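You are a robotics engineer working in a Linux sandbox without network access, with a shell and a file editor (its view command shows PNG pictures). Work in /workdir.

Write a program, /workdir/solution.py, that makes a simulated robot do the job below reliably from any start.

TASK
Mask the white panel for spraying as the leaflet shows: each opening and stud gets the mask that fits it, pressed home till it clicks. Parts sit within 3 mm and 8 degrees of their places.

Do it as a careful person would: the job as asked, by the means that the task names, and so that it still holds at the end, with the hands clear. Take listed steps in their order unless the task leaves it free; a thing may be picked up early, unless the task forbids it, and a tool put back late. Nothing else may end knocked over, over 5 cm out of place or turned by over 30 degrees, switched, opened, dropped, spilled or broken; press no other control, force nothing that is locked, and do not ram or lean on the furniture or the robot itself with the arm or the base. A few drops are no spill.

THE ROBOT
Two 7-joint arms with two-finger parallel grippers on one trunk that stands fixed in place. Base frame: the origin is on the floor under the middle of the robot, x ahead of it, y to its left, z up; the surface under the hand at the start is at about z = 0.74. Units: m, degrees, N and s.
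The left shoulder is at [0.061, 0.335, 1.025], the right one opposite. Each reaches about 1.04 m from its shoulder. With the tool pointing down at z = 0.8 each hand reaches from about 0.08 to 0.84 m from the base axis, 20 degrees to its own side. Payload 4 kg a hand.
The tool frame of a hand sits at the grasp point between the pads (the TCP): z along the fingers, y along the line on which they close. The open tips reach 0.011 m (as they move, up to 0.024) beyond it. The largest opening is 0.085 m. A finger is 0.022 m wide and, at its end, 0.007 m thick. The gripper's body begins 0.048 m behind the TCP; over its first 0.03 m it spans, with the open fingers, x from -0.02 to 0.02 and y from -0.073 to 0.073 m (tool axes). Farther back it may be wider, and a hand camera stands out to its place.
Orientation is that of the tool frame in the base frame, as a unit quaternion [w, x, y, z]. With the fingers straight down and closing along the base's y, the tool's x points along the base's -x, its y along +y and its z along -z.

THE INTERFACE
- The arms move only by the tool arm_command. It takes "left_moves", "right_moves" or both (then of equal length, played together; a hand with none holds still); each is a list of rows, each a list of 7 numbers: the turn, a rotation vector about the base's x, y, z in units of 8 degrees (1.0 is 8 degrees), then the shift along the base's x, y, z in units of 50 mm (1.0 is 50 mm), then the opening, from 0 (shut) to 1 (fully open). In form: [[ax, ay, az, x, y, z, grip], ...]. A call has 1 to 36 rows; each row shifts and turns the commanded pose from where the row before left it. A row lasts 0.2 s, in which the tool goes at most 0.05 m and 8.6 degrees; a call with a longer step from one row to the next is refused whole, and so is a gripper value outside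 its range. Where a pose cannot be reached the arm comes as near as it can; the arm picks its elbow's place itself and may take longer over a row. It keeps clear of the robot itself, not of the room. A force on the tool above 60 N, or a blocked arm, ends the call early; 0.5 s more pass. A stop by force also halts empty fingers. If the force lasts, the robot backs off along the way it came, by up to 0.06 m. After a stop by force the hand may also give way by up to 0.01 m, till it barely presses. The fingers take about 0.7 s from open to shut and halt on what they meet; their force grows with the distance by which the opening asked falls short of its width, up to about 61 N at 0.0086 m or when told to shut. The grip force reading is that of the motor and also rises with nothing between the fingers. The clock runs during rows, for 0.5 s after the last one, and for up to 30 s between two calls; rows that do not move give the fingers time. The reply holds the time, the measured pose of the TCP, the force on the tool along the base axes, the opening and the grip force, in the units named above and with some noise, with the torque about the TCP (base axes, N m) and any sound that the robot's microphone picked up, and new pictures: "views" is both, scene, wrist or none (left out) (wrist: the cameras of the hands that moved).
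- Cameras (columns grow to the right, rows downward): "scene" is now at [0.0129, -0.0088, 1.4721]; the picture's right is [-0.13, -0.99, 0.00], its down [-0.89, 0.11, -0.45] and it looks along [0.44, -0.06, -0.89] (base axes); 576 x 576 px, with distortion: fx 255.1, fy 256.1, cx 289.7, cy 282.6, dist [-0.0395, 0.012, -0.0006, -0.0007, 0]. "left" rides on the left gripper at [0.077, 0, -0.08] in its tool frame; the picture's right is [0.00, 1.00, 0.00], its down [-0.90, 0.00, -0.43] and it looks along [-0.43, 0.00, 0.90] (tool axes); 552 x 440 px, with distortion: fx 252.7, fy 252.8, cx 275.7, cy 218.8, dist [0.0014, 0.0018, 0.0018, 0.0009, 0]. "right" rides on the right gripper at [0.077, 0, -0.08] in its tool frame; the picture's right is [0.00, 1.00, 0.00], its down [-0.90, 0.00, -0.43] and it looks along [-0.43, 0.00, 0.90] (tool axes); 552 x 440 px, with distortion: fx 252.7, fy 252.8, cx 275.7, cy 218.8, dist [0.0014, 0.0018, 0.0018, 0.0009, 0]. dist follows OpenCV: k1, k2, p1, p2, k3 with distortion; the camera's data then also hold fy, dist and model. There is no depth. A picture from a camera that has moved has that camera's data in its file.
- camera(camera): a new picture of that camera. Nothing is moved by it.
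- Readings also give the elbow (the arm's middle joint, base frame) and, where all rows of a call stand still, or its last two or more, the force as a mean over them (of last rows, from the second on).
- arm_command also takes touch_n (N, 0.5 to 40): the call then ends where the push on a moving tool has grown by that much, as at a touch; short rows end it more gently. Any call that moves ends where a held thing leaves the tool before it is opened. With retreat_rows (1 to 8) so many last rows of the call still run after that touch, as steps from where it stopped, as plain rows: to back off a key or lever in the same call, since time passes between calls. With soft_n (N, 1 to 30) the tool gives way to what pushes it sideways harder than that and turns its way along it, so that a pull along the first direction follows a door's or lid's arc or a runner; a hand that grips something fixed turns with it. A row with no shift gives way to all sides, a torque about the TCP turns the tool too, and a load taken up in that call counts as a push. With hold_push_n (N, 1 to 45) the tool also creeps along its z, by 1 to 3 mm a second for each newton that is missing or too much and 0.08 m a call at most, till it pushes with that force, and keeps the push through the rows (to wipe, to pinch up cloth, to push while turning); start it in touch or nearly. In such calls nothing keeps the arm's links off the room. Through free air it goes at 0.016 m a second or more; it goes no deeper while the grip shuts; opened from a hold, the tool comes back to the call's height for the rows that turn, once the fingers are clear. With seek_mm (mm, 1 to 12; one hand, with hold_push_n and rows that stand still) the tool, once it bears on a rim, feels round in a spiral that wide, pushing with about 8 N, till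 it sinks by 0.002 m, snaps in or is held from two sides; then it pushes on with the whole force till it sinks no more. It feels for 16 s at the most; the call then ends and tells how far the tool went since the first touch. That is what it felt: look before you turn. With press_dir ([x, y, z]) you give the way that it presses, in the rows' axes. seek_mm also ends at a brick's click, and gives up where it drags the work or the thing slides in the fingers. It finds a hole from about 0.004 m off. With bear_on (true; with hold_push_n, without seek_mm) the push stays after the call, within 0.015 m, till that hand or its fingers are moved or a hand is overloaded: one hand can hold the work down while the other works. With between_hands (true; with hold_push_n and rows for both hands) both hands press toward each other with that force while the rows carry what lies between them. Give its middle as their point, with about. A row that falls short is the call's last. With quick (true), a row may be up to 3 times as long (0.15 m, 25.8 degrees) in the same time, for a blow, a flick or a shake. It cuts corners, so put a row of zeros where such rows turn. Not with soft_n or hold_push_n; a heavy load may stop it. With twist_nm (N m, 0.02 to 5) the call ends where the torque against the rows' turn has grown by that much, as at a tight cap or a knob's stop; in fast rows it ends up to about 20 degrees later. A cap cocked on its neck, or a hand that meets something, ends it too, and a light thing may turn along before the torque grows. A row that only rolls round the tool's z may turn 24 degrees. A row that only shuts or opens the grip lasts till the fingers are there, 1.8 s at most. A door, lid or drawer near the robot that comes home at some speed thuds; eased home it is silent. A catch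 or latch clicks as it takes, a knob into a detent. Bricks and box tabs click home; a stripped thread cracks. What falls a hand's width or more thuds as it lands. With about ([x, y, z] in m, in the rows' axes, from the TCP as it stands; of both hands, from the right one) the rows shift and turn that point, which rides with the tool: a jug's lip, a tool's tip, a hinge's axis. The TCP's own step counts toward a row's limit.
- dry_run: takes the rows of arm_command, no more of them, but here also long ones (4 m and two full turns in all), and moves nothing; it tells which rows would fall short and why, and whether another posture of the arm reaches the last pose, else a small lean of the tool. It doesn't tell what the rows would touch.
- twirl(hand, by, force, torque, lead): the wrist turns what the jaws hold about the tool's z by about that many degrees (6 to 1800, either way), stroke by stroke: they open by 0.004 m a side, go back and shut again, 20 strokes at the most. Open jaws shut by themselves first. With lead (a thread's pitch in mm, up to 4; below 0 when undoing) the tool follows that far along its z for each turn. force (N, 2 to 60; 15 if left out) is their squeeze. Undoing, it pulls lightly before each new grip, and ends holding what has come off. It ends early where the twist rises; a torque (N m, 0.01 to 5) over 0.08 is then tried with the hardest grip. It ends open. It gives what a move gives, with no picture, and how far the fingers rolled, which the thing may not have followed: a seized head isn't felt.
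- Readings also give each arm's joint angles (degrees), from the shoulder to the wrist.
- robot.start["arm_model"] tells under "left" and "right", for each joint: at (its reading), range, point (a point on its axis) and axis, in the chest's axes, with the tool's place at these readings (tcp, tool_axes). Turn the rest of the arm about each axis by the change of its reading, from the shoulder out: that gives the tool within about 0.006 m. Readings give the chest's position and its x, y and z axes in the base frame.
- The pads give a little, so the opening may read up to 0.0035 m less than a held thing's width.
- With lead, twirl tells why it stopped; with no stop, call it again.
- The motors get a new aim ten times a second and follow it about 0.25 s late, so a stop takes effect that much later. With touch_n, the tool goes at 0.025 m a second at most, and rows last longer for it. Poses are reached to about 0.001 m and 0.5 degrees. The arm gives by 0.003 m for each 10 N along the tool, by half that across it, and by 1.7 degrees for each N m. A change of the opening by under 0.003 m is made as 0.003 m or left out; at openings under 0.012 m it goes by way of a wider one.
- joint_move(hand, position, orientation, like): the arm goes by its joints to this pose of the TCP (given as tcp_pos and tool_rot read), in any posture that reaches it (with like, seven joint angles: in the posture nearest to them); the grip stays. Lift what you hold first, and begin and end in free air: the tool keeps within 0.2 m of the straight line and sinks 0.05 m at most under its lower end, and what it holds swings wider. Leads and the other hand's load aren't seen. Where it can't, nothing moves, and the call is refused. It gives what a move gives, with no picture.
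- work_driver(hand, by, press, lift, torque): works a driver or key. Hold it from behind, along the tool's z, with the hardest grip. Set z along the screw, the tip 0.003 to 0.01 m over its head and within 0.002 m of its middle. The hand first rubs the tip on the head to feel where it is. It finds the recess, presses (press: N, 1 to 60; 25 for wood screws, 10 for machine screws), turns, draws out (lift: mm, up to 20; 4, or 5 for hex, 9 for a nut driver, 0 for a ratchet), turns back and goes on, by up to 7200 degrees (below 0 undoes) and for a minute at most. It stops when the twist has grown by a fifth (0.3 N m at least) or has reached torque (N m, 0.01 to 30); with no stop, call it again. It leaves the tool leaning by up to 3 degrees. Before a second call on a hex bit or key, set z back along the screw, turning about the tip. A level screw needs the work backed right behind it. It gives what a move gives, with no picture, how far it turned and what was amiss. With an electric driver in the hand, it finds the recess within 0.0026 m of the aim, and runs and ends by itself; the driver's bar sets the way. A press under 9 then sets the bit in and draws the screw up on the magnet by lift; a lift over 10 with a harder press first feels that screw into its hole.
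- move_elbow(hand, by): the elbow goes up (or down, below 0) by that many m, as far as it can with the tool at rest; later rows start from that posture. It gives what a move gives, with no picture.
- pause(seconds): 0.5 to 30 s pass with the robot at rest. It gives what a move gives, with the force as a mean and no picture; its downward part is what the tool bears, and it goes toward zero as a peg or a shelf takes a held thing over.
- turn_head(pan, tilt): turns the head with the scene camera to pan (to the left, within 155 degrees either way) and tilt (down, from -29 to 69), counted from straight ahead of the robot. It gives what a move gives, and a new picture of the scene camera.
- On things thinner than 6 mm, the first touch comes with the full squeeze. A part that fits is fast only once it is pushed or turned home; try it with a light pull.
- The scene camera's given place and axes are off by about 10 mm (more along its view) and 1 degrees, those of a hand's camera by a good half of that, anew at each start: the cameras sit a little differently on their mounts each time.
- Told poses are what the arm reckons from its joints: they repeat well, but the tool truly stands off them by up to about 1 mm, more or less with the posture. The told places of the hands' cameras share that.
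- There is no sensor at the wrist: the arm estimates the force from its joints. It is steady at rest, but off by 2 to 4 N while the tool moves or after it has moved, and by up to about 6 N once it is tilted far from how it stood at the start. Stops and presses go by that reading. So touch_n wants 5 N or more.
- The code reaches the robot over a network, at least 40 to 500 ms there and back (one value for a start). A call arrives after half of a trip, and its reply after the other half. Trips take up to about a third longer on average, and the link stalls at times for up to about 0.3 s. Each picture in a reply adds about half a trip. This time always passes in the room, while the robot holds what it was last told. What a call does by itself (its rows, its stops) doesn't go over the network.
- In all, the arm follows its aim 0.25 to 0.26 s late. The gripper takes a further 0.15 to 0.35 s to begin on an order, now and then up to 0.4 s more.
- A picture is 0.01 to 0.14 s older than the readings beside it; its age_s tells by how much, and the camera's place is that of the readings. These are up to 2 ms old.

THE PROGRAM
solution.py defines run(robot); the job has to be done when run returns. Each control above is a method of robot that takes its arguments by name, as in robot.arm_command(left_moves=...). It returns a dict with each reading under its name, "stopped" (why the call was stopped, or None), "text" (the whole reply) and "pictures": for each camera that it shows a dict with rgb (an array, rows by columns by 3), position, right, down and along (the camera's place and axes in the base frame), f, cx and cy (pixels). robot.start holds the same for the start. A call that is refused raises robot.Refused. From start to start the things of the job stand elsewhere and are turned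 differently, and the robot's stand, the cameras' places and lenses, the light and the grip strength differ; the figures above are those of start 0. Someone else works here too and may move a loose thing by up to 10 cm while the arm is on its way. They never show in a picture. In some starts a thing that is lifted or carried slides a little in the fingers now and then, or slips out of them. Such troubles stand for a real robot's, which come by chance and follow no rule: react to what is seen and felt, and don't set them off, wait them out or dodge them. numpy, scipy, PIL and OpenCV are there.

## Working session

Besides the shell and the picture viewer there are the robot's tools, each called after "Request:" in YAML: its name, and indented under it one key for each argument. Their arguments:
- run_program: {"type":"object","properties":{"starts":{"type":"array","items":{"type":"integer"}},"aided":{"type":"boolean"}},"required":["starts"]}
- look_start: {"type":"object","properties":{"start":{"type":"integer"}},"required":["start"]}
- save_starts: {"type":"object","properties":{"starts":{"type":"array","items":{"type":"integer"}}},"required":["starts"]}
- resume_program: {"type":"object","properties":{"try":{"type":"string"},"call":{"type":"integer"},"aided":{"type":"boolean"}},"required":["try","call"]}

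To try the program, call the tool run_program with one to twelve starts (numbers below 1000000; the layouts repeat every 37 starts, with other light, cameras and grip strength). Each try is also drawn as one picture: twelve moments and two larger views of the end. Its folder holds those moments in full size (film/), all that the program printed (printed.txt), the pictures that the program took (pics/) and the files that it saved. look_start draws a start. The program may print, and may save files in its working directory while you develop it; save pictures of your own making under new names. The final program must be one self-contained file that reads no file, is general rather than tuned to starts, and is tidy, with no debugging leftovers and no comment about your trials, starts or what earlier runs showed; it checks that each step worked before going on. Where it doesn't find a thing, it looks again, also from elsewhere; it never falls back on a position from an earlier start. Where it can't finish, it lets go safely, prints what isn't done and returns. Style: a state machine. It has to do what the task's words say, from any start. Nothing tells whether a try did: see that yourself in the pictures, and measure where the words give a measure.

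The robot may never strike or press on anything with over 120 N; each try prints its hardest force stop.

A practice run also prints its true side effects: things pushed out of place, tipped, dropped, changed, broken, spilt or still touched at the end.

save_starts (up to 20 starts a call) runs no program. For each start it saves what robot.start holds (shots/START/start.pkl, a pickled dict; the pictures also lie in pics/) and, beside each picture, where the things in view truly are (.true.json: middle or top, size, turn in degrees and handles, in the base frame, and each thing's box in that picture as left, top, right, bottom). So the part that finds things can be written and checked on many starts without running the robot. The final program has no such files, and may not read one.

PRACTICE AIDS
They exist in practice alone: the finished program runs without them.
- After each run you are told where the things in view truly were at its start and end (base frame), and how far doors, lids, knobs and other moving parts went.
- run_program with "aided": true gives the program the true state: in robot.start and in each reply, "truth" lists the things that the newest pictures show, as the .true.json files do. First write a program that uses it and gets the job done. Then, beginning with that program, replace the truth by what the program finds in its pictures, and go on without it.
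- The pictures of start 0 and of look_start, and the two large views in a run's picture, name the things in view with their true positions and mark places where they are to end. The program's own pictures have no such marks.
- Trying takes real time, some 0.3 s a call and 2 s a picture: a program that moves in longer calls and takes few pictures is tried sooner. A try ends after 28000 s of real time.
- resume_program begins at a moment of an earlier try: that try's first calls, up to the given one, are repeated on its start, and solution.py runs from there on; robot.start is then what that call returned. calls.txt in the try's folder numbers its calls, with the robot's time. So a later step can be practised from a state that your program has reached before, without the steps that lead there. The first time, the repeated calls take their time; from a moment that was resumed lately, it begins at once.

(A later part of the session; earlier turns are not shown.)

```bash
cd /workdir; cat src/a_geometry.py src/b_arms.py src/c_camera.py
```

```text
import itertools
from collections import namedtuple
from enum import Enum, auto
from functools import lru_cache

import cv2
import numpy as np
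from scipy.ndimage import binary_fill_holes, gaussian_filter1d, map_coordinates
from scipy.spatial import ConvexHull
from scipy.spatial.transform import Rotation

MM = 1e-3
X, Y, Z = np.eye(3)
TABLE_Z = 0.74


# ---------------------------------------------------------------- rigid motions

def norm(v):
    return float(np.linalg.norm(v))


def unit(v):
    return np.asarray(v, float) / norm(v)


def spin(rotvec):
    return cv2.Rodrigues(np.asarray(rotvec, float))[0]


def turn(axis, degrees):
    return spin(unit(axis) * np.radians(degrees))


def rotvec(R):
    return Rotation.from_matrix(R).as_rotvec()


def angle(a, b):
    return float(np.degrees(np.arccos(np.clip(unit(a) @ unit(b), -1, 1))))


def swing(a, b):
    """The shortest rotation that takes direction a to direction b."""
    axis = np.cross(a, b)
    if norm(axis) < 1e-9:
        axis = np.cross(a, X if abs(unit(a)[0]) < 0.9 else Y)
    return turn(axis, angle(a, b))


def axes(z, x):
    """The orientation with this z axis and an x axis as near to x as can be."""
    z = unit(z)
    x = unit(x - z * (x @ z))
    return np.column_stack([x, np.cross(z, x), z])


def pose(R=np.eye(3), p=(0, 0, 0)):
    T = np.eye(4)
    T[:3, :3], T[:3, 3] = R, p
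    return T


def inverse(T):
    return pose(T[:3, :3].T, -T[:3, :3].T @ T[:3, 3])


def carry(T, points):
    return np.asarray(points, float) @ T[:3, :3].T + T[:3, 3]


def shifted(T, offset):
    return pose(T[:3, :3], T[:3, 3] + offset)


def backed(T, distance):
    """A tool pose drawn back along its own z."""
    return shifted(T, -distance * T[:3, 2])


def nudge(step):
    """A small motion from three shifts and a rotation vector."""
    return pose(spin(step[3:6]), step[:3])


def small_step(T):
    return np.concatenate([T[:3, 3], rotvec(T[:3, :3])])


def flat_pose(x, y, z, yaw):
    return pose(spin(Z * yaw), (x, y, z))


def gap(A, B):
    """Distance (m) and angle (degrees) between two poses."""
    return norm(A[:3, 3] - B[:3, 3]), float(np.degrees(norm(rotvec(A[:3, :3] @ B[:3, :3].T))))


def grown(mask, pixels):
    """A mask widened by so many pixels, or narrowed if they are negative."""
    disc = cv2.getStructuringElement(cv2.MORPH_ELLIPSE, (2 * abs(pixels) + 1,) * 2)
    return (cv2.dilate if pixels > 0 else cv2.erode)(mask.astype(np.uint8), disc) > 0


def first_hit(origin, rays, boxes):
    """How far each ray from the origin runs before it meets one of the boxes."""
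    t = (boxes[:, :, None] - origin) / np.where(abs(rays) < 1e-9, 1e-9, rays)
    enter, leave = t.min(1).max(-1), t.max(1).min(-1)
    return np.where((enter <= leave) & (enter > 0), enter, np.inf).min(0, initial=np.inf)


def gauss_newton(residual, x, rounds, step=2e-5):
    """Minimises the squares of residual(x); a step that doesn't help is halved."""
    r = residual(x)
    for _ in range(rounds):
        J = np.column_stack([(residual(x + step * e) - r) / step for e in np.eye(len(x))])
        dx = -np.linalg.solve(J.T @ J + 1e-3 * np.eye(len(x)), J.T @ r)
        for _ in range(4):
            trial = residual(x + dx)
            if trial @ trial < r @ r:
                break
            dx = dx / 2
        else:
            break
        x, r = x + dx, trial
        if norm(dx) < 5e-5:
            break
    return x


def soften(r, scale):
    """Residuals whose squares grow only slowly beyond scale."""
    return np.sign(r) * scale * np.sqrt(np.log1p((r / scale) ** 2))


# ---------------------------------------------------------------- grippers and arms

FULL_OPENING = 0.085
CAMERA_SEAT = np.array([0.077, 0, -0.08])
FINGERS_DOWN = np.diag([-1.0, 1.0, -1.0])
UPPER_ARM, FOREARM, WRIST_TO_TCP = 0.4207, 0.3144, 0.3095
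LONGEST_REACH = 0.722
JOINT_LIMITS = np.array([175, 126, 175, 145, 175, 117, 175.0])
PAD_HALF_WIDTH, PAD_LENGTH = 11 * MM, 37.5 * MM


def tip_depth(opening):
    """How far the finger tips reach beyond the TCP; they swing on a parallel linkage."""
    swung = 0.037 - (FULL_OPENING - opening) / 2
    return np.sqrt(0.0575 ** 2 - swung ** 2) - 0.033


def hand_boxes(opening):
    """The hand as boxes (low corner, high corner) in the tool frame, from the pads backwards."""
    y, tip = opening / 2 / MM, tip_depth(opening) / MM
    finger = [(-11, y, tip - 37.5, 11, y + 7, tip),
              (-8, y + 7, tip - 36, 8, y + 13.5, tip - 6),
              (-16, y, tip - 46, 16, y + 16, tip - 32),
              (-18, y, tip - 62, 18, max(y + 34, 48), tip - 42)]
    boxes = []
    for x0, y0, z0, x1, y1, z1 in finger:
        boxes += [(x0, y0, z0, x1, y1, z1), (x0, -y1, z0, x1, -y0, z1)]
    span = min(73, 65 + y / 4)
    boxes += [(-20, -span, -80, 20, span, -45), (-22, -44, -102, 22, 44, -80),
              (62, -21, -118, 101, 21, -82), (-56, -20, -128, -28, 20, -83),
              (-38, -38, -240, 38, 38, -100), (-48, -48, -350, 48, 48, -240)]
    return np.array(boxes).reshape(-1, 2, 3) * MM


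def box_skin(box, spacing):
    """Points on the faces of a box."""
    ticks = [np.linspace(lo, hi, int(np.ceil((hi - lo) / spacing)) + 1) for lo, hi in box.T]
    grid = np.stack(np.meshgrid(*ticks, indexing='ij'), -1).reshape(-1, 3)
    return grid[((grid == box[0]) | (grid == box[1])).any(1)]


@lru_cache(None)
def skins(opening_mm):
    spacings = [3.7, 3.7, 5.4, 5.4] + [12] * 2 + [18] * 6 + [30] * 2
    points = [box_skin(box, s * MM) for box, s in zip(hand_boxes(opening_mm * MM), spacings)]
    return np.vstack(points[:4]), np.vstack(points[4:])


def hand_skin(opening):
    """Points on the fingers, and points on the rest of the hand, in the tool frame."""
    return skins(round(min(opening, FULL_OPENING) / MM))


def finger_corners(opening):
    """The corners of the pads' and their brackets' ends, in the tool frame."""
    y, tip = opening / 2, tip_depth(min(opening, FULL_OPENING))
    ends = ((11 * MM, y, tip), (11 * MM, y + 7 * MM, tip), (8 * MM, y + 13.5 * MM, tip - 6 * MM), (0, y + 4 * MM, tip))
    return [(a * x, b * y, z) for x, y, z in ends for a in (1, -1) for b in (1, -1)]


def box_distance(points, boxes):
    """The least distance from any of the points to any of the boxes."""
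    outside = np.maximum(np.maximum(boxes[:, 0] - points[:, None], points[:, None] - boxes[:, 1]), 0)
    return float(np.sqrt((outside ** 2).sum(-1).min()))


def lean_and_yaw(R):
    """Splits a tool orientation into its lean (a rotation vector) and its turn about the vertical."""
    lean = swing(-Z, R[:, 2])
    camera_side = -(lean.T @ R)[:, 0]
    return rotvec(lean), float(np.arctan2(camera_side[1], camera_side[0]))


def blend(A, B, winding=0):
    """Tool poses from A (left out) to B in steps that one row can take."""
    (lean0, yaw0), (lean1, yaw1) = lean_and_yaw(A[:3, :3]), lean_and_yaw(B[:3, :3])
    yaw = (yaw1 - yaw0 + np.pi) % (2 * np.pi) - np.pi + 2 * np.pi * winding
    count = max(1, int(np.ceil(max(gap(A, B)[0] / 0.045, np.hypot(yaw, norm(lean1 - lean0)) / np.radians(8)))))
    return [pose(spin(lean0 + u * (lean1 - lean0)) @ spin(Z * (yaw0 + u * yaw)) @ FINGERS_DOWN,
                 A[:3, 3] + u * (B[:3, 3] - A[:3, 3])) for u in np.arange(1, count + 1) / count]


def line(A, B, stride):
    """Tool poses from A (left out) straight to B, at most stride m and one row's turn apart."""
    distance, degrees = gap(A, B)
    count = max(1, int(np.ceil(max(distance / stride, degrees / 8.4))))
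    w = rotvec(B[:3, :3] @ A[:3, :3].T)
    return [pose(spin(u * w) @ A[:3, :3], A[:3, 3] + u * (B[:3, 3] - A[:3, 3]))
            for u in np.arange(1, count + 1) / count]


class Hand:
    """One arm: its readings, what it was told, what it holds, and its kinematics."""

    def __init__(self, name, reply):
        self.name = name
        self.side = 1 if name == 'left' else -1
        self.shoulder = np.array([0.06, 0.33 * self.side, 1.0247])
        self.mount_error, self.white = np.eye(4), np.full(3, 210.0)
        self.load, self.stuck = None, False
        self.read(reply)
        self.grip = min(self.opening, FULL_OPENING)
        self.park = pose(turn(Z, 50 * self.side) @ FINGERS_DOWN, (0.40, 0.40 * self.side, 0.96))

    def read(self, reply):
        w, x, y, z = reply[self.name + '_tool_rot']
        self.pose = pose(Rotation.from_quat([x, y, z, w]).as_matrix(), reply[self.name + '_tcp_pos'])
        self.opening = reply[self.name + '_opening']
        self.squeeze = reply[self.name + '_grasp_force']
        self.force = np.array(reply[self.name + '_contact_force'])
        self.joints = np.array(reply[self.name + '_joint angles'])

    def stretch(self, T):
        """From the shoulder to the wrist, with the tool at T."""
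        return T[:3, 3] - WRIST_TO_TCP * T[:3, 2] - self.shoulder

    def pulled_in(self, T):
        stretch = self.stretch(T)
        if norm(stretch) <= LONGEST_REACH:
            return T
        level = stretch * (1, 1, 0)
        return shifted(T, level * (np.sqrt(LONGEST_REACH ** 2 - stretch[2] ** 2) / norm(level) - 1))

    def posture(self, T, swivel=20):
        """Joint angles with the tool at T and the elbow swung out by swivel degrees."""
        stretch = self.stretch(T)
        length = np.clip(norm(stretch), 0.15, UPPER_ARM + FOREARM - 1e-4)
        along = unit(stretch)
        up = unit(Z - along[2] * along)
        out = self.side * np.array([-along[1], along[0], 0]) / np.hypot(*along[:2])
        foot = (UPPER_ARM ** 2 - FOREARM ** 2 + length ** 2) / (2 * length)
        s = np.radians(swivel)
        elbow = foot * along + np.sqrt(UPPER_ARM ** 2 - foot ** 2) * (np.cos(s) * up + np.sin(s) * out)
        frame, angles = np.eye(3), []
        for link in (elbow, length * along - elbow, T[:3, 2]):
            x, y, z = frame.T @ link
            roll, bend = np.arctan2(y, x), np.arctan2(np.hypot(x, y), z)
            frame = frame @ spin(Z * roll) @ spin(Y * bend)
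            angles += [roll * self.side, bend]
        x, y, _ = frame.T @ -T[:3, 0]
        angles[0] *= -1
        return np.degrees(angles + [np.arctan2(y, x) * self.side])

    def leeway(self, T):
        """The degrees that each joint has left at T, and those that keep the wrist from flipping over."""
        joints = self.posture(T)
        flip = joints[5] * (1 if abs(joints[4]) < 90 else abs(np.sin(np.radians(joints[4]))))
        return np.append(JOINT_LIMITS - abs(joints), flip)

    def strain(self, T):
        """0 for an easy pose, more near the arm's limits, infinite beyond them."""
        spare = LONGEST_REACH - norm(self.stretch(T))
        room = self.leeway(T) if spare >= 0 else np.zeros(8)
        if room.min() < 4 or room[6:].min() < 13:
            return np.inf
        return (np.maximum(0, 1 - room / 30) ** 2).sum() + max(0, 1 - spare / 0.03)

    def skin(self):
        """Points on the hand and on what it holds, in the tool frame."""
        fingers, body = hand_skin(max(self.grip, self.opening))
        held = [] if self.load is None else [carry(self.load.pose, self.load.kind.outline[::3])]
        return np.vstack([fingers[::5], body] + held)

    def grips_something(self):
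        return self.opening > 4 * MM and self.squeeze > 1.5


# ---------------------------------------------------------------- cameras

# Colours relative to the panel's white, with the least and the most light that each may get.
PALETTE = {'black': ((0.21, 0.21, 0.22), 0.0, 2.1), 'purple': ((0.58, 0.38, 0.73), 0.2, 1.5),
           'green': ((0.33, 0.7, 0.28), 0.15, 1.6), 'blue': ((0.22, 0.39, 0.68), 0.2, 1.6),
           'yellow': ((0.97, 0.82, 0.23), 0.15, 1.4), 'red': ((0.82, 0.28, 0.25), 0.15, 1.5),
           'table': ((0.28, 0.54, 0.45), 0.2, 1.6), 'rack': ((0.94, 0.9, 0.81), 0.45, 1.3),
           'white': ((0.98, 1, 1.02), 0.45, 1.4)}


class View:
    """One picture with its camera: x to the right, y down, z along the view."""

    def __init__(self, picture, hand, hands):
        self.hand = hand
        self.rgb = np.asarray(picture['rgb'])
        u, _, vt = np.linalg.svd(np.array([picture['right'], picture['down'], picture['along']]).T)
        self.told = pose(u @ vt, picture['position'])
        self.focal = np.array([picture['f'], picture.get('fy', picture['f'])])
        self.centre = np.array([picture['cx'], picture['cy']])
        self.dist = np.array(picture.get('dist', [0] * 5), float)
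        self.size = np.array(self.rgb.shape[1::-1])
        self.tool = hand.pose
        self.grippers = [(each.pose, hand_boxes(each.opening)) for each in hands]
        self.local, self.doubt = np.eye(4), 1.2 * MM
        self.classes = None

    @property
    def camera(self):
        return self.told @ self.hand.mount_error @ self.local

    @property
    def eye(self):
        return self.camera[:3, 3]

    def project(self, points, camera=None):
        camera = self.camera if camera is None else camera
        q = (np.asarray(points, float) - camera[:3, 3]) @ camera[:3, :3]
        depth = np.maximum(q[..., 2], 1e-3)
        x, y = np.clip(q[..., 0] / depth, -2, 2), np.clip(q[..., 1] / depth, -2, 2)
        k1, k2, p1, p2, k3 = self.dist
        r2 = x * x + y * y
        k = 1 + r2 * (k1 + r2 * (k2 + r2 * k3))
        bent = [x * k + 2 * p1 * x * y + p2 * (r2 + 2 * x * x), y * k + p1 * (r2 + 2 * y * y) + 2 * p2 * x * y]
        return np.stack(bent, -1) * self.focal + self.centre

    def flatten(self, pixels):
        """Pixels as points on the plane at unit depth."""
        K = np.array([[self.focal[0], 0, self.centre[0]], [0, self.focal[1], self.centre[1]], [0, 0, 1]])
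        return cv2.undistortPoints(np.asarray(pixels, float).reshape(-1, 1, 2), K, self.dist)[:, 0]

    def rays(self, pixels):
        flat = self.flatten(pixels)
        rays = np.column_stack([flat, np.ones(len(flat))]) @ self.camera[:3, :3].T
        return rays / np.linalg.norm(rays, axis=1)[:, None]

    def on_level(self, pixels, z):
        rays = self.rays(pixels)
        return self.eye + rays * ((z - self.eye[2]) / np.minimum(rays[:, 2], -1e-3))[:, None]

    def inside(self, pixels, border=0):
        return np.all((pixels >= border) & (pixels <= self.size - 1 - border), axis=-1)

    def sample(self, image, points):
        """The image's values where a grid of points in the room shows."""
        uv = self.project(points).astype(np.float32)
        return cv2.remap(image, uv[..., 0], uv[..., 1], cv2.INTER_LINEAR)

    def shows(self, colour):
        """The pixels that have this colour of the palette."""
        if self.classes is None:
            rgb = cv2.GaussianBlur((self.rgb / self.hand.white).astype(np.float32), (0, 0), 0.7)
            power, misses = (rgb ** 2).sum(2), []
            for shade, least, most in PALETTE.values():
                along = rgb @ np.float32(unit(shade))
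                light = np.clip(along, least * norm(shade), most * norm(shade))
                misses.append(power - 2 * light * along + light ** 2)
            self.classes = np.argmin(misses, 0).astype(np.uint8)
        return self.classes == list(PALETTE).index(colour)

    def to_solids(self, rays, solids, around, radius):
        """How far rays run to those boxes of the solids that come near the line of sight to a place."""
        distance = np.full(len(rays), np.inf)
        for frame, boxes in solids:
            eye, place = carry(inverse(frame), [self.eye, around])
            middles, sizes = boxes.mean(1) - eye, np.linalg.norm(boxes[:, 1] - boxes[:, 0], axis=1)
            near = np.linalg.norm(np.cross(middles, unit(place - eye)), axis=1) < sizes / 2 + radius
            distance = np.minimum(distance, first_hit(eye, rays @ frame[:3, :3], boxes[near]))
        return distance


def level_grid(xs, ys, z):
    gx, gy = np.meshgrid(xs, ys, indexing='ij')
    return np.stack([gx, gy, np.full_like(gx, z)], -1)
```

```bash
cd /workdir; cat src/d_panel.py src/e_masks.py
```

```text
# ---------------------------------------------------------------- landmarks: the panel, the racks, the pads

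PANEL_TOP = TABLE_Z + 42 * MM
PANEL_HALF = (65, 110)
ROUND_HOLES = ((48, 94, 3.7), (48, -94, 3.7), (-48, 94, 3.7), (-48, -94, 3.7),
               (36, -44, 12), (-30, 12, 7), (-36, 52, 7))
SQUARE_HOLES = ((36, 30, 14, 28), (0, 82, 4.4, 12.1), (0, -82, 4.4, 12.1))
RACKS, RACK_LEVEL = ((-25, 225, 100, 55), (-25, -225, 100, 55)), -28
ARM_SLACK = np.array([0.7, 0.7, 0.7, 3, 3, 3]) * MM
MOUNT_SLACK = np.array([8, 8, 8, 20, 20, 20]) * MM


def edge(start, end, dark, spacing):
    """Marks along an edge given in mm. Each is a point, the edge's direction, and the way to its dark side."""
    points = np.linspace(start, end, int(3 + norm(np.subtract(end, start)) / spacing))
    return [(point * MM, unit(np.subtract(end, start)), dark) for point in points]


def rectangle(x, y, hx, hy, z, outward, corner, spacing):
    marks = []
    for n, reach, length in ((X, hx, hy), (-X, hx, hy), (Y, hy, hx), (-Y, hy, hx)):
        middle, span = (x, y, z) + n * (reach + 0.15 * outward), np.cross(Z, n) * (length - corner)
        marks += edge(middle - span, middle + span, outward * n, spacing)
    return marks


def panel_marks():
    marks = rectangle(0, 0, *PANEL_HALF, 0, 1, 12, 8)
    for hole in SQUARE_HOLES:
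        marks += rectangle(*hole, 0, -1, 2, 8)
    for x, y, r in ROUND_HOLES:
        for a in np.linspace(0, 2 * np.pi, int(10 + 2 * r), endpoint=False):
            n = spin(Z * a) @ X
            marks.append((((x, y, 0) + (r - 0.15) * n) * MM, np.cross(Z, n), -n))
    return marks


def pad_marks(side):
    """The edges of a fully open finger's pad, in the tool frame."""
    inner, backing, outer = 42.5 * side, 43.85 * side, 49 * side
    return (edge((-10.8, inner, -22), (-10.8, inner, 6), X, 3) + edge((-7, inner, 11), (7, inner, 11), -Z, 2)
            + edge((11, backing, -23), (11, backing, 7), -side * Y, 3)
            + edge((11, outer, -23), (11, outer, -2), side * Y, 3))


PANEL_MARKS = np.array(panel_marks())
BENCH_MARKS = np.array(panel_marks() + [mark for rack in RACKS for mark in rectangle(*rack, RACK_LEVEL, 1, 12, 8)])
PAD_MARKS = np.array(pad_marks(1) + pad_marks(-1))


def panel_template(yaw):
    grid = level_grid(np.arange(-90.0, 91), np.arange(-130.0, 131), 0) @ spin(Z * yaw)
    x, y = grid[..., 0], grid[..., 1]
    shade = np.where((abs(x) < PANEL_HALF[0]) & (abs(y) < PANEL_HALF[1]), 1, 0.4)
    for a, b, r in ROUND_HOLES:
        shade[np.hypot(x - a, y - b) < r] = 0
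    for a, b, hx, hy in SQUARE_HOLES:
        shade[(abs(x - a) < hx) & (abs(y - b) < hy)] = 0
    return cv2.GaussianBlur(shade.astype(np.float32), (0, 0), 1.5)[::2, ::2]


def spot_panel(view, yaws=range(-20, 21, 2)):
    """How well the panel's drawing matches somewhere in the view, and the rough pose there."""
    xs, ys = np.arange(0.28, 1.0, 2 * MM), np.arange(-0.5, 0.5, 2 * MM)
    top = view.sample(view.rgb[..., 2].astype(np.float32), level_grid(xs, ys, PANEL_TOP))
    best = (0, None)
    for yaw in np.radians(yaws):
        template = panel_template(yaw)
        _, score, _, (col, row) = cv2.minMaxLoc(cv2.matchTemplate(top, template, cv2.TM_CCOEFF_NORMED))
        if score > best[0]:
            x, y = xs[row + template.shape[0] // 2], ys[col + template.shape[1] // 2]
            best = (score, flat_pose(x, y, PANEL_TOP, yaw))
    return best


class Trace:
    """Marks that were found in a picture, within reach pixels of where they were expected."""

    def __init__(self, view, image, frame, marks, reach, solids=(), dimmest=0.62):
        self.view = view
        points = carry(frame, marks[:, 0])
        uv = view.project(points)
        along, dark = (view.project(points + 1e-4 * marks[:, i] @ frame[:3, :3].T) - uv for i in (1, 2))
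        across = along[:, ::-1] * (1, -1) / (np.linalg.norm(along, axis=1)[:, None] + 1e-12)
        across *= np.sign((dark * across).sum(1))[:, None]
        steps = np.arange(-reach - 2, reach + 2.01, 0.25)
        scan = uv[:, None] + across[:, None] * steps[None, :, None]
        distances = np.linalg.norm(points - view.eye, axis=1)
        good = view.inside(scan, 1).all(1) & ((points - view.eye) @ view.camera[:3, 2] > 0.5 * distances)
        good &= view.to_solids((points - view.eye) / distances[:, None], solids, points[0], 1) > distances
        shade = map_coordinates(image.astype(float), [scan[..., 1], scan[..., 0]], order=1)
        bright = np.percentile(shade[good, 0], 75) if good.any() else 255
        fall = -4 * gaussian_filter1d(shade, 2, axis=1, order=1)
        middle = fall[:, 1:-1]
        peaks = (middle > fall[:, :-2]) & (middle >= fall[:, 2:]) & (abs(steps[1:-1]) <= reach)
        peaks &= middle > np.maximum(0.04 * bright, 0.3 * middle.max(1, keepdims=True))
        good &= peaks.any(1) & (shade[:, 0] > dimmest * bright)
        k, i = peaks.argmax(1) + 1, np.arange(len(uv))
        a, b, c = fall[i, k - 1], fall[i, k], fall[i, k + 1]
        offset = steps[k] + 0.125 * (a - c) / np.minimum(a - 2 * b + c, -1e-9)
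        self.points, self.pixels, self.across = marks[good, 0], (uv + across * offset[:, None])[good], across[good]

    def errors(self, camera, frame):
        return ((self.view.project(carry(frame, self.points), camera) - self.pixels) * self.across).sum(1)


def register(view, panel, marks, slack, reaches, solids=()):
    """Corrects one view's camera by the landmarks. Returns how many agree, and the covariance of its pose."""
    base, image = view.told @ view.hand.mount_error, view.rgb.min(2)
    for reach in reaches:
        trace = Trace(view, image, panel, marks, reach, list(solids) + view.grippers)

        def residual(x):
            return np.concatenate([soften(trace.errors(base @ nudge(x), panel), 0.15 * reach) / 0.5, x / slack])

        view.local = nudge(gauss_newton(residual, small_step(view.local), 6))
    errors = trace.errors(view.camera, panel)
    agree = abs(errors) < 0.8
    J = np.column_stack([trace.errors(view.camera @ nudge(1e-5 * e), panel) - errors for e in np.eye(6)])[agree] / 1e-5
    return int(agree.sum()), np.linalg.inv(J.T @ J + np.diag(slack ** -2.0))


def centre_on_panel(view, panel):
    """Moves a view's camera so that the panel shows where it is expected; False if it doesn't show."""
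    score, seen = spot_panel(view, np.degrees(rotvec(panel[:3, :3])[2]) + np.arange(-4, 5, 2))
    if score < 0.55 or gap(seen, panel)[0] > 0.04:
        return False
    view.local = inverse(view.camera) @ panel @ inverse(seen) @ view.camera @ view.local
    return True


def trace_pads(views, reach):
    """The pads' edges in the mean of one hand's pictures, in which only the open fingers stand still."""
    image = np.mean([np.sqrt(view.rgb[..., 1].astype(float)) for view in views], axis=0)
    return Trace(views[0], image, views[0].tool, PAD_MARKS, reach, dimmest=0)


def adjust(hands, panel, cameras, pads):
    """Sets the cameras' mounts so that they best explain the registered cameras and the pads; returns the panel."""
    def unpack(x):
        return {hand: nudge(x[6 * i:6 * i + 6]) for i, hand in enumerate(hands)}, panel @ flat_pose(*x[-4:])

    def residual(x):
        mounts, moved = unpack(x)
        out = [x[:-4] / np.tile(MOUNT_SLACK, len(hands)), [(moved[2, 3] - PANEL_TOP) / MM]]
        for view, camera, weight in cameras:
            miss = inverse(moved @ inverse(panel) @ camera) @ view.told @ mounts[view.hand]
            out.append(soften(weight @ small_step(miss), 3))
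        for trace in pads:
            out.append(soften(trace.errors(trace.view.told @ mounts[trace.view.hand], trace.view.tool), 1))
        return np.concatenate(out)

    start = np.concatenate([small_step(hand.mount_error) for hand in hands] + [np.zeros(4)])
    mounts, moved = unpack(gauss_newton(residual, start, 12))
    for hand in hands:
        hand.mount_error = mounts[hand]
    return moved


def calibrate(views, panel, hands):
    """Finds how the cameras sit on their hands. Returns the panel's exact pose and the views that show it."""
    for pad_reach in (0, 7, 3):
        cameras = []
        for view in views:
            if pad_reach or centre_on_panel(view, panel):
                marks, reaches = (BENCH_MARKS, (4, 2, 1.5)) if pad_reach else (PANEL_MARKS, (5, 3, 2, 1.5))
                count, covariance = register(view, panel, marks, 2 * MOUNT_SLACK, reaches)
                if count >= 90:
                    weight = np.linalg.cholesky(np.linalg.inv(covariance + np.diag(ARM_SLACK ** 2))).T
                    cameras.append((view, view.camera, weight))
            view.local = np.eye(4)
        pads = [trace_pads([view for view in views if view.hand is hand], pad_reach) for hand in hands if pad_reach]
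        panel = adjust(hands, panel, cameras, pads)
    return panel, [view for view, _, _ in cameras]


def balance(views, panel):
    """Takes each camera's white from the panel's top."""
    spots = carry(panel, level_grid(np.arange(-55, 56, 10) * MM, np.arange(-100, 101, 10) * MM, 0))
    for hand in {view.hand for view in views}:
        shades = np.vstack([view.sample(view.rgb, spots)[view.inside(view.project(spots), 2)]
                            for view in views if view.hand is hand])
        hand.white = np.median(shades[shades.min(1) >= np.percentile(shades.min(1), 25)], axis=0)


# ---------------------------------------------------------------- the masks

class Kind:
    """A sort of mask, made of convex pieces that are given as sections (z, radius) or (z, half x, half y) in mm.

    Its z axis runs from the nose to the handle, with z = 0 where it comes to rest on the panel.
    """

    def __init__(self, name, colour, pieces, places, oval=(1, 1)):
        self.name, self.colour = name, colour
        self.held, self.grip = self, 0.0
        self.round = len(pieces[0][0]) == 2
        self.sections = [np.array([(s[0], s[1], s[-1]) for s in piece]) * MM for piece in pieces]
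        self.foot, self.top = self.sections[0][0, 0], self.sections[-1][-1, 0]
        self.middle = Z * (self.foot + self.top) / 2
        self.places = [pose(turn(Z, 90), (x * MM, y * MM, 0)) for x, y in places]
        a = np.linspace(0, 2 * np.pi, 24, endpoint=False)
        circle = np.column_stack([np.cos(a), np.sin(a)])
        square = circle / abs(circle).max(1, keepdims=True)
        self.pieces = [self.rings(piece, circle * oval if self.round else square[3::6]) for piece in self.sections]
        levels = np.vstack([np.linspace(a, b, 2 + int((b[0] - a[0]) / (3 * MM)))
                            for piece in self.sections for a, b in zip(piece, piece[1:])])
        self.outline = self.rings(levels, circle[::2] if self.round else square)
        self.radius = float(np.linalg.norm(self.outline - self.middle, axis=1).max())
        self.facets = ConvexHull(self.outline - self.middle).equations
        self.boxes = np.array([(piece.min(0), piece.max(0)) for piece in self.pieces])
        self.twists = (0,) if self.round else (0, 90)
        self.rolls = [pose(turn(Z, roll)) for roll in range(0, 360, 15 if self.round else 180)]

    @staticmethod
    def rings(sections, shape):
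        return np.vstack([np.column_stack([shape * (hx, hy), np.full(len(shape), z)]) for z, hx, hy in sections])

    def laid_flat(self, R):
        """The orientation in which the mask comes to lie when it is let go at R on level ground."""
        for _ in range(2):
            under = self.facets[np.argmax(self.facets[:, :3] @ -R[2] / -self.facets[:, 3]), :3]
            R = swing(R @ under, -Z) @ R
        return R

    def squared(self, T, across):
        """The same pose; a round mask is rolled until its y axis is as near as can be to a direction."""
        x = np.cross(across, T[:3, 2])
        return pose(axes(T[:3, 2], x), T[:3, 3]) if self.round and norm(x) > 0.05 else T


def plug(nose, flange, handle):
    return (((-9, nose - 1.7), (-4.6, nose - 0.3), (0, nose)), ((0, flange), (3, flange)),
            ((3, handle), (21, handle)), ((21, handle + 0.5), (24, handle + 0.5)))


def cover(x, y, handle):
    return (((-7.3, x - 1.9, y - 1.5), (-3.7, x - 0.2, y - 0.2), (0, x, y)),
            ((0, x + 3.5, y + 3.5), (2.5, x + 3.5, y + 3.5)), ((2.5, handle, 5.6), (22.7, handle, 5.6)))


STUDS, CAP_SHAPE = ((-8, -38), (-46, -24), (-46, -58)), (((0, 6.45), (20.3, 6.45), (23.7, 4.7)),)
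KINDS = (Kind('window mask', 'black', cover(28, 14, 15.3), [(36, 30)]),
         Kind('slot mask', 'purple', cover(12, 4.4, 11), [(0, 82), (0, -82)]),
         Kind('large plug', 'green', plug(12, 15.5, 8.2), [(36, -44)]),
         Kind('medium plug', 'blue', plug(7.1, 10.6, 6.2), [(-30, 12), (-36, 52)]),
         Kind('cap', 'yellow', CAP_SHAPE, STUDS),
         Kind('small plug', 'red', plug(3.7, 7.2, 6.1), [(48, 94), (48, -94), (-48, 94), (-48, -94)]))
WINDOW, CAP = KINDS[0], KINDS[4]
STUD = Kind('stud', 'yellow', (((0, 3), (13.5, 3)),), STUDS)
# A cap is hollow rubber: it is held lightly, and turns a little oval even so.
CAP.held, CAP.grip = Kind('cap', 'yellow', CAP_SHAPE, STUDS, (1.08, 0.87)), 9.9 * MM


class Mask:
    """One mask with its pose: in the base frame, or in the tool frame while a hand holds it."""

    def __init__(self, kind, T, score=1.0):
        self.kind, self.pose, self.score = kind, T, score
        self.flat, self.hollow = False, 0.0

    @property
    def middle(self):
        return carry(self.pose, self.kind.middle)

    @property
    def axis(self):
        return self.pose[:3, 2]

    def turn_over(self):
        self.pose = self.pose @ pose(turn(Y, 180), 2 * self.kind.middle)
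        self.hollow = -self.hollow
```

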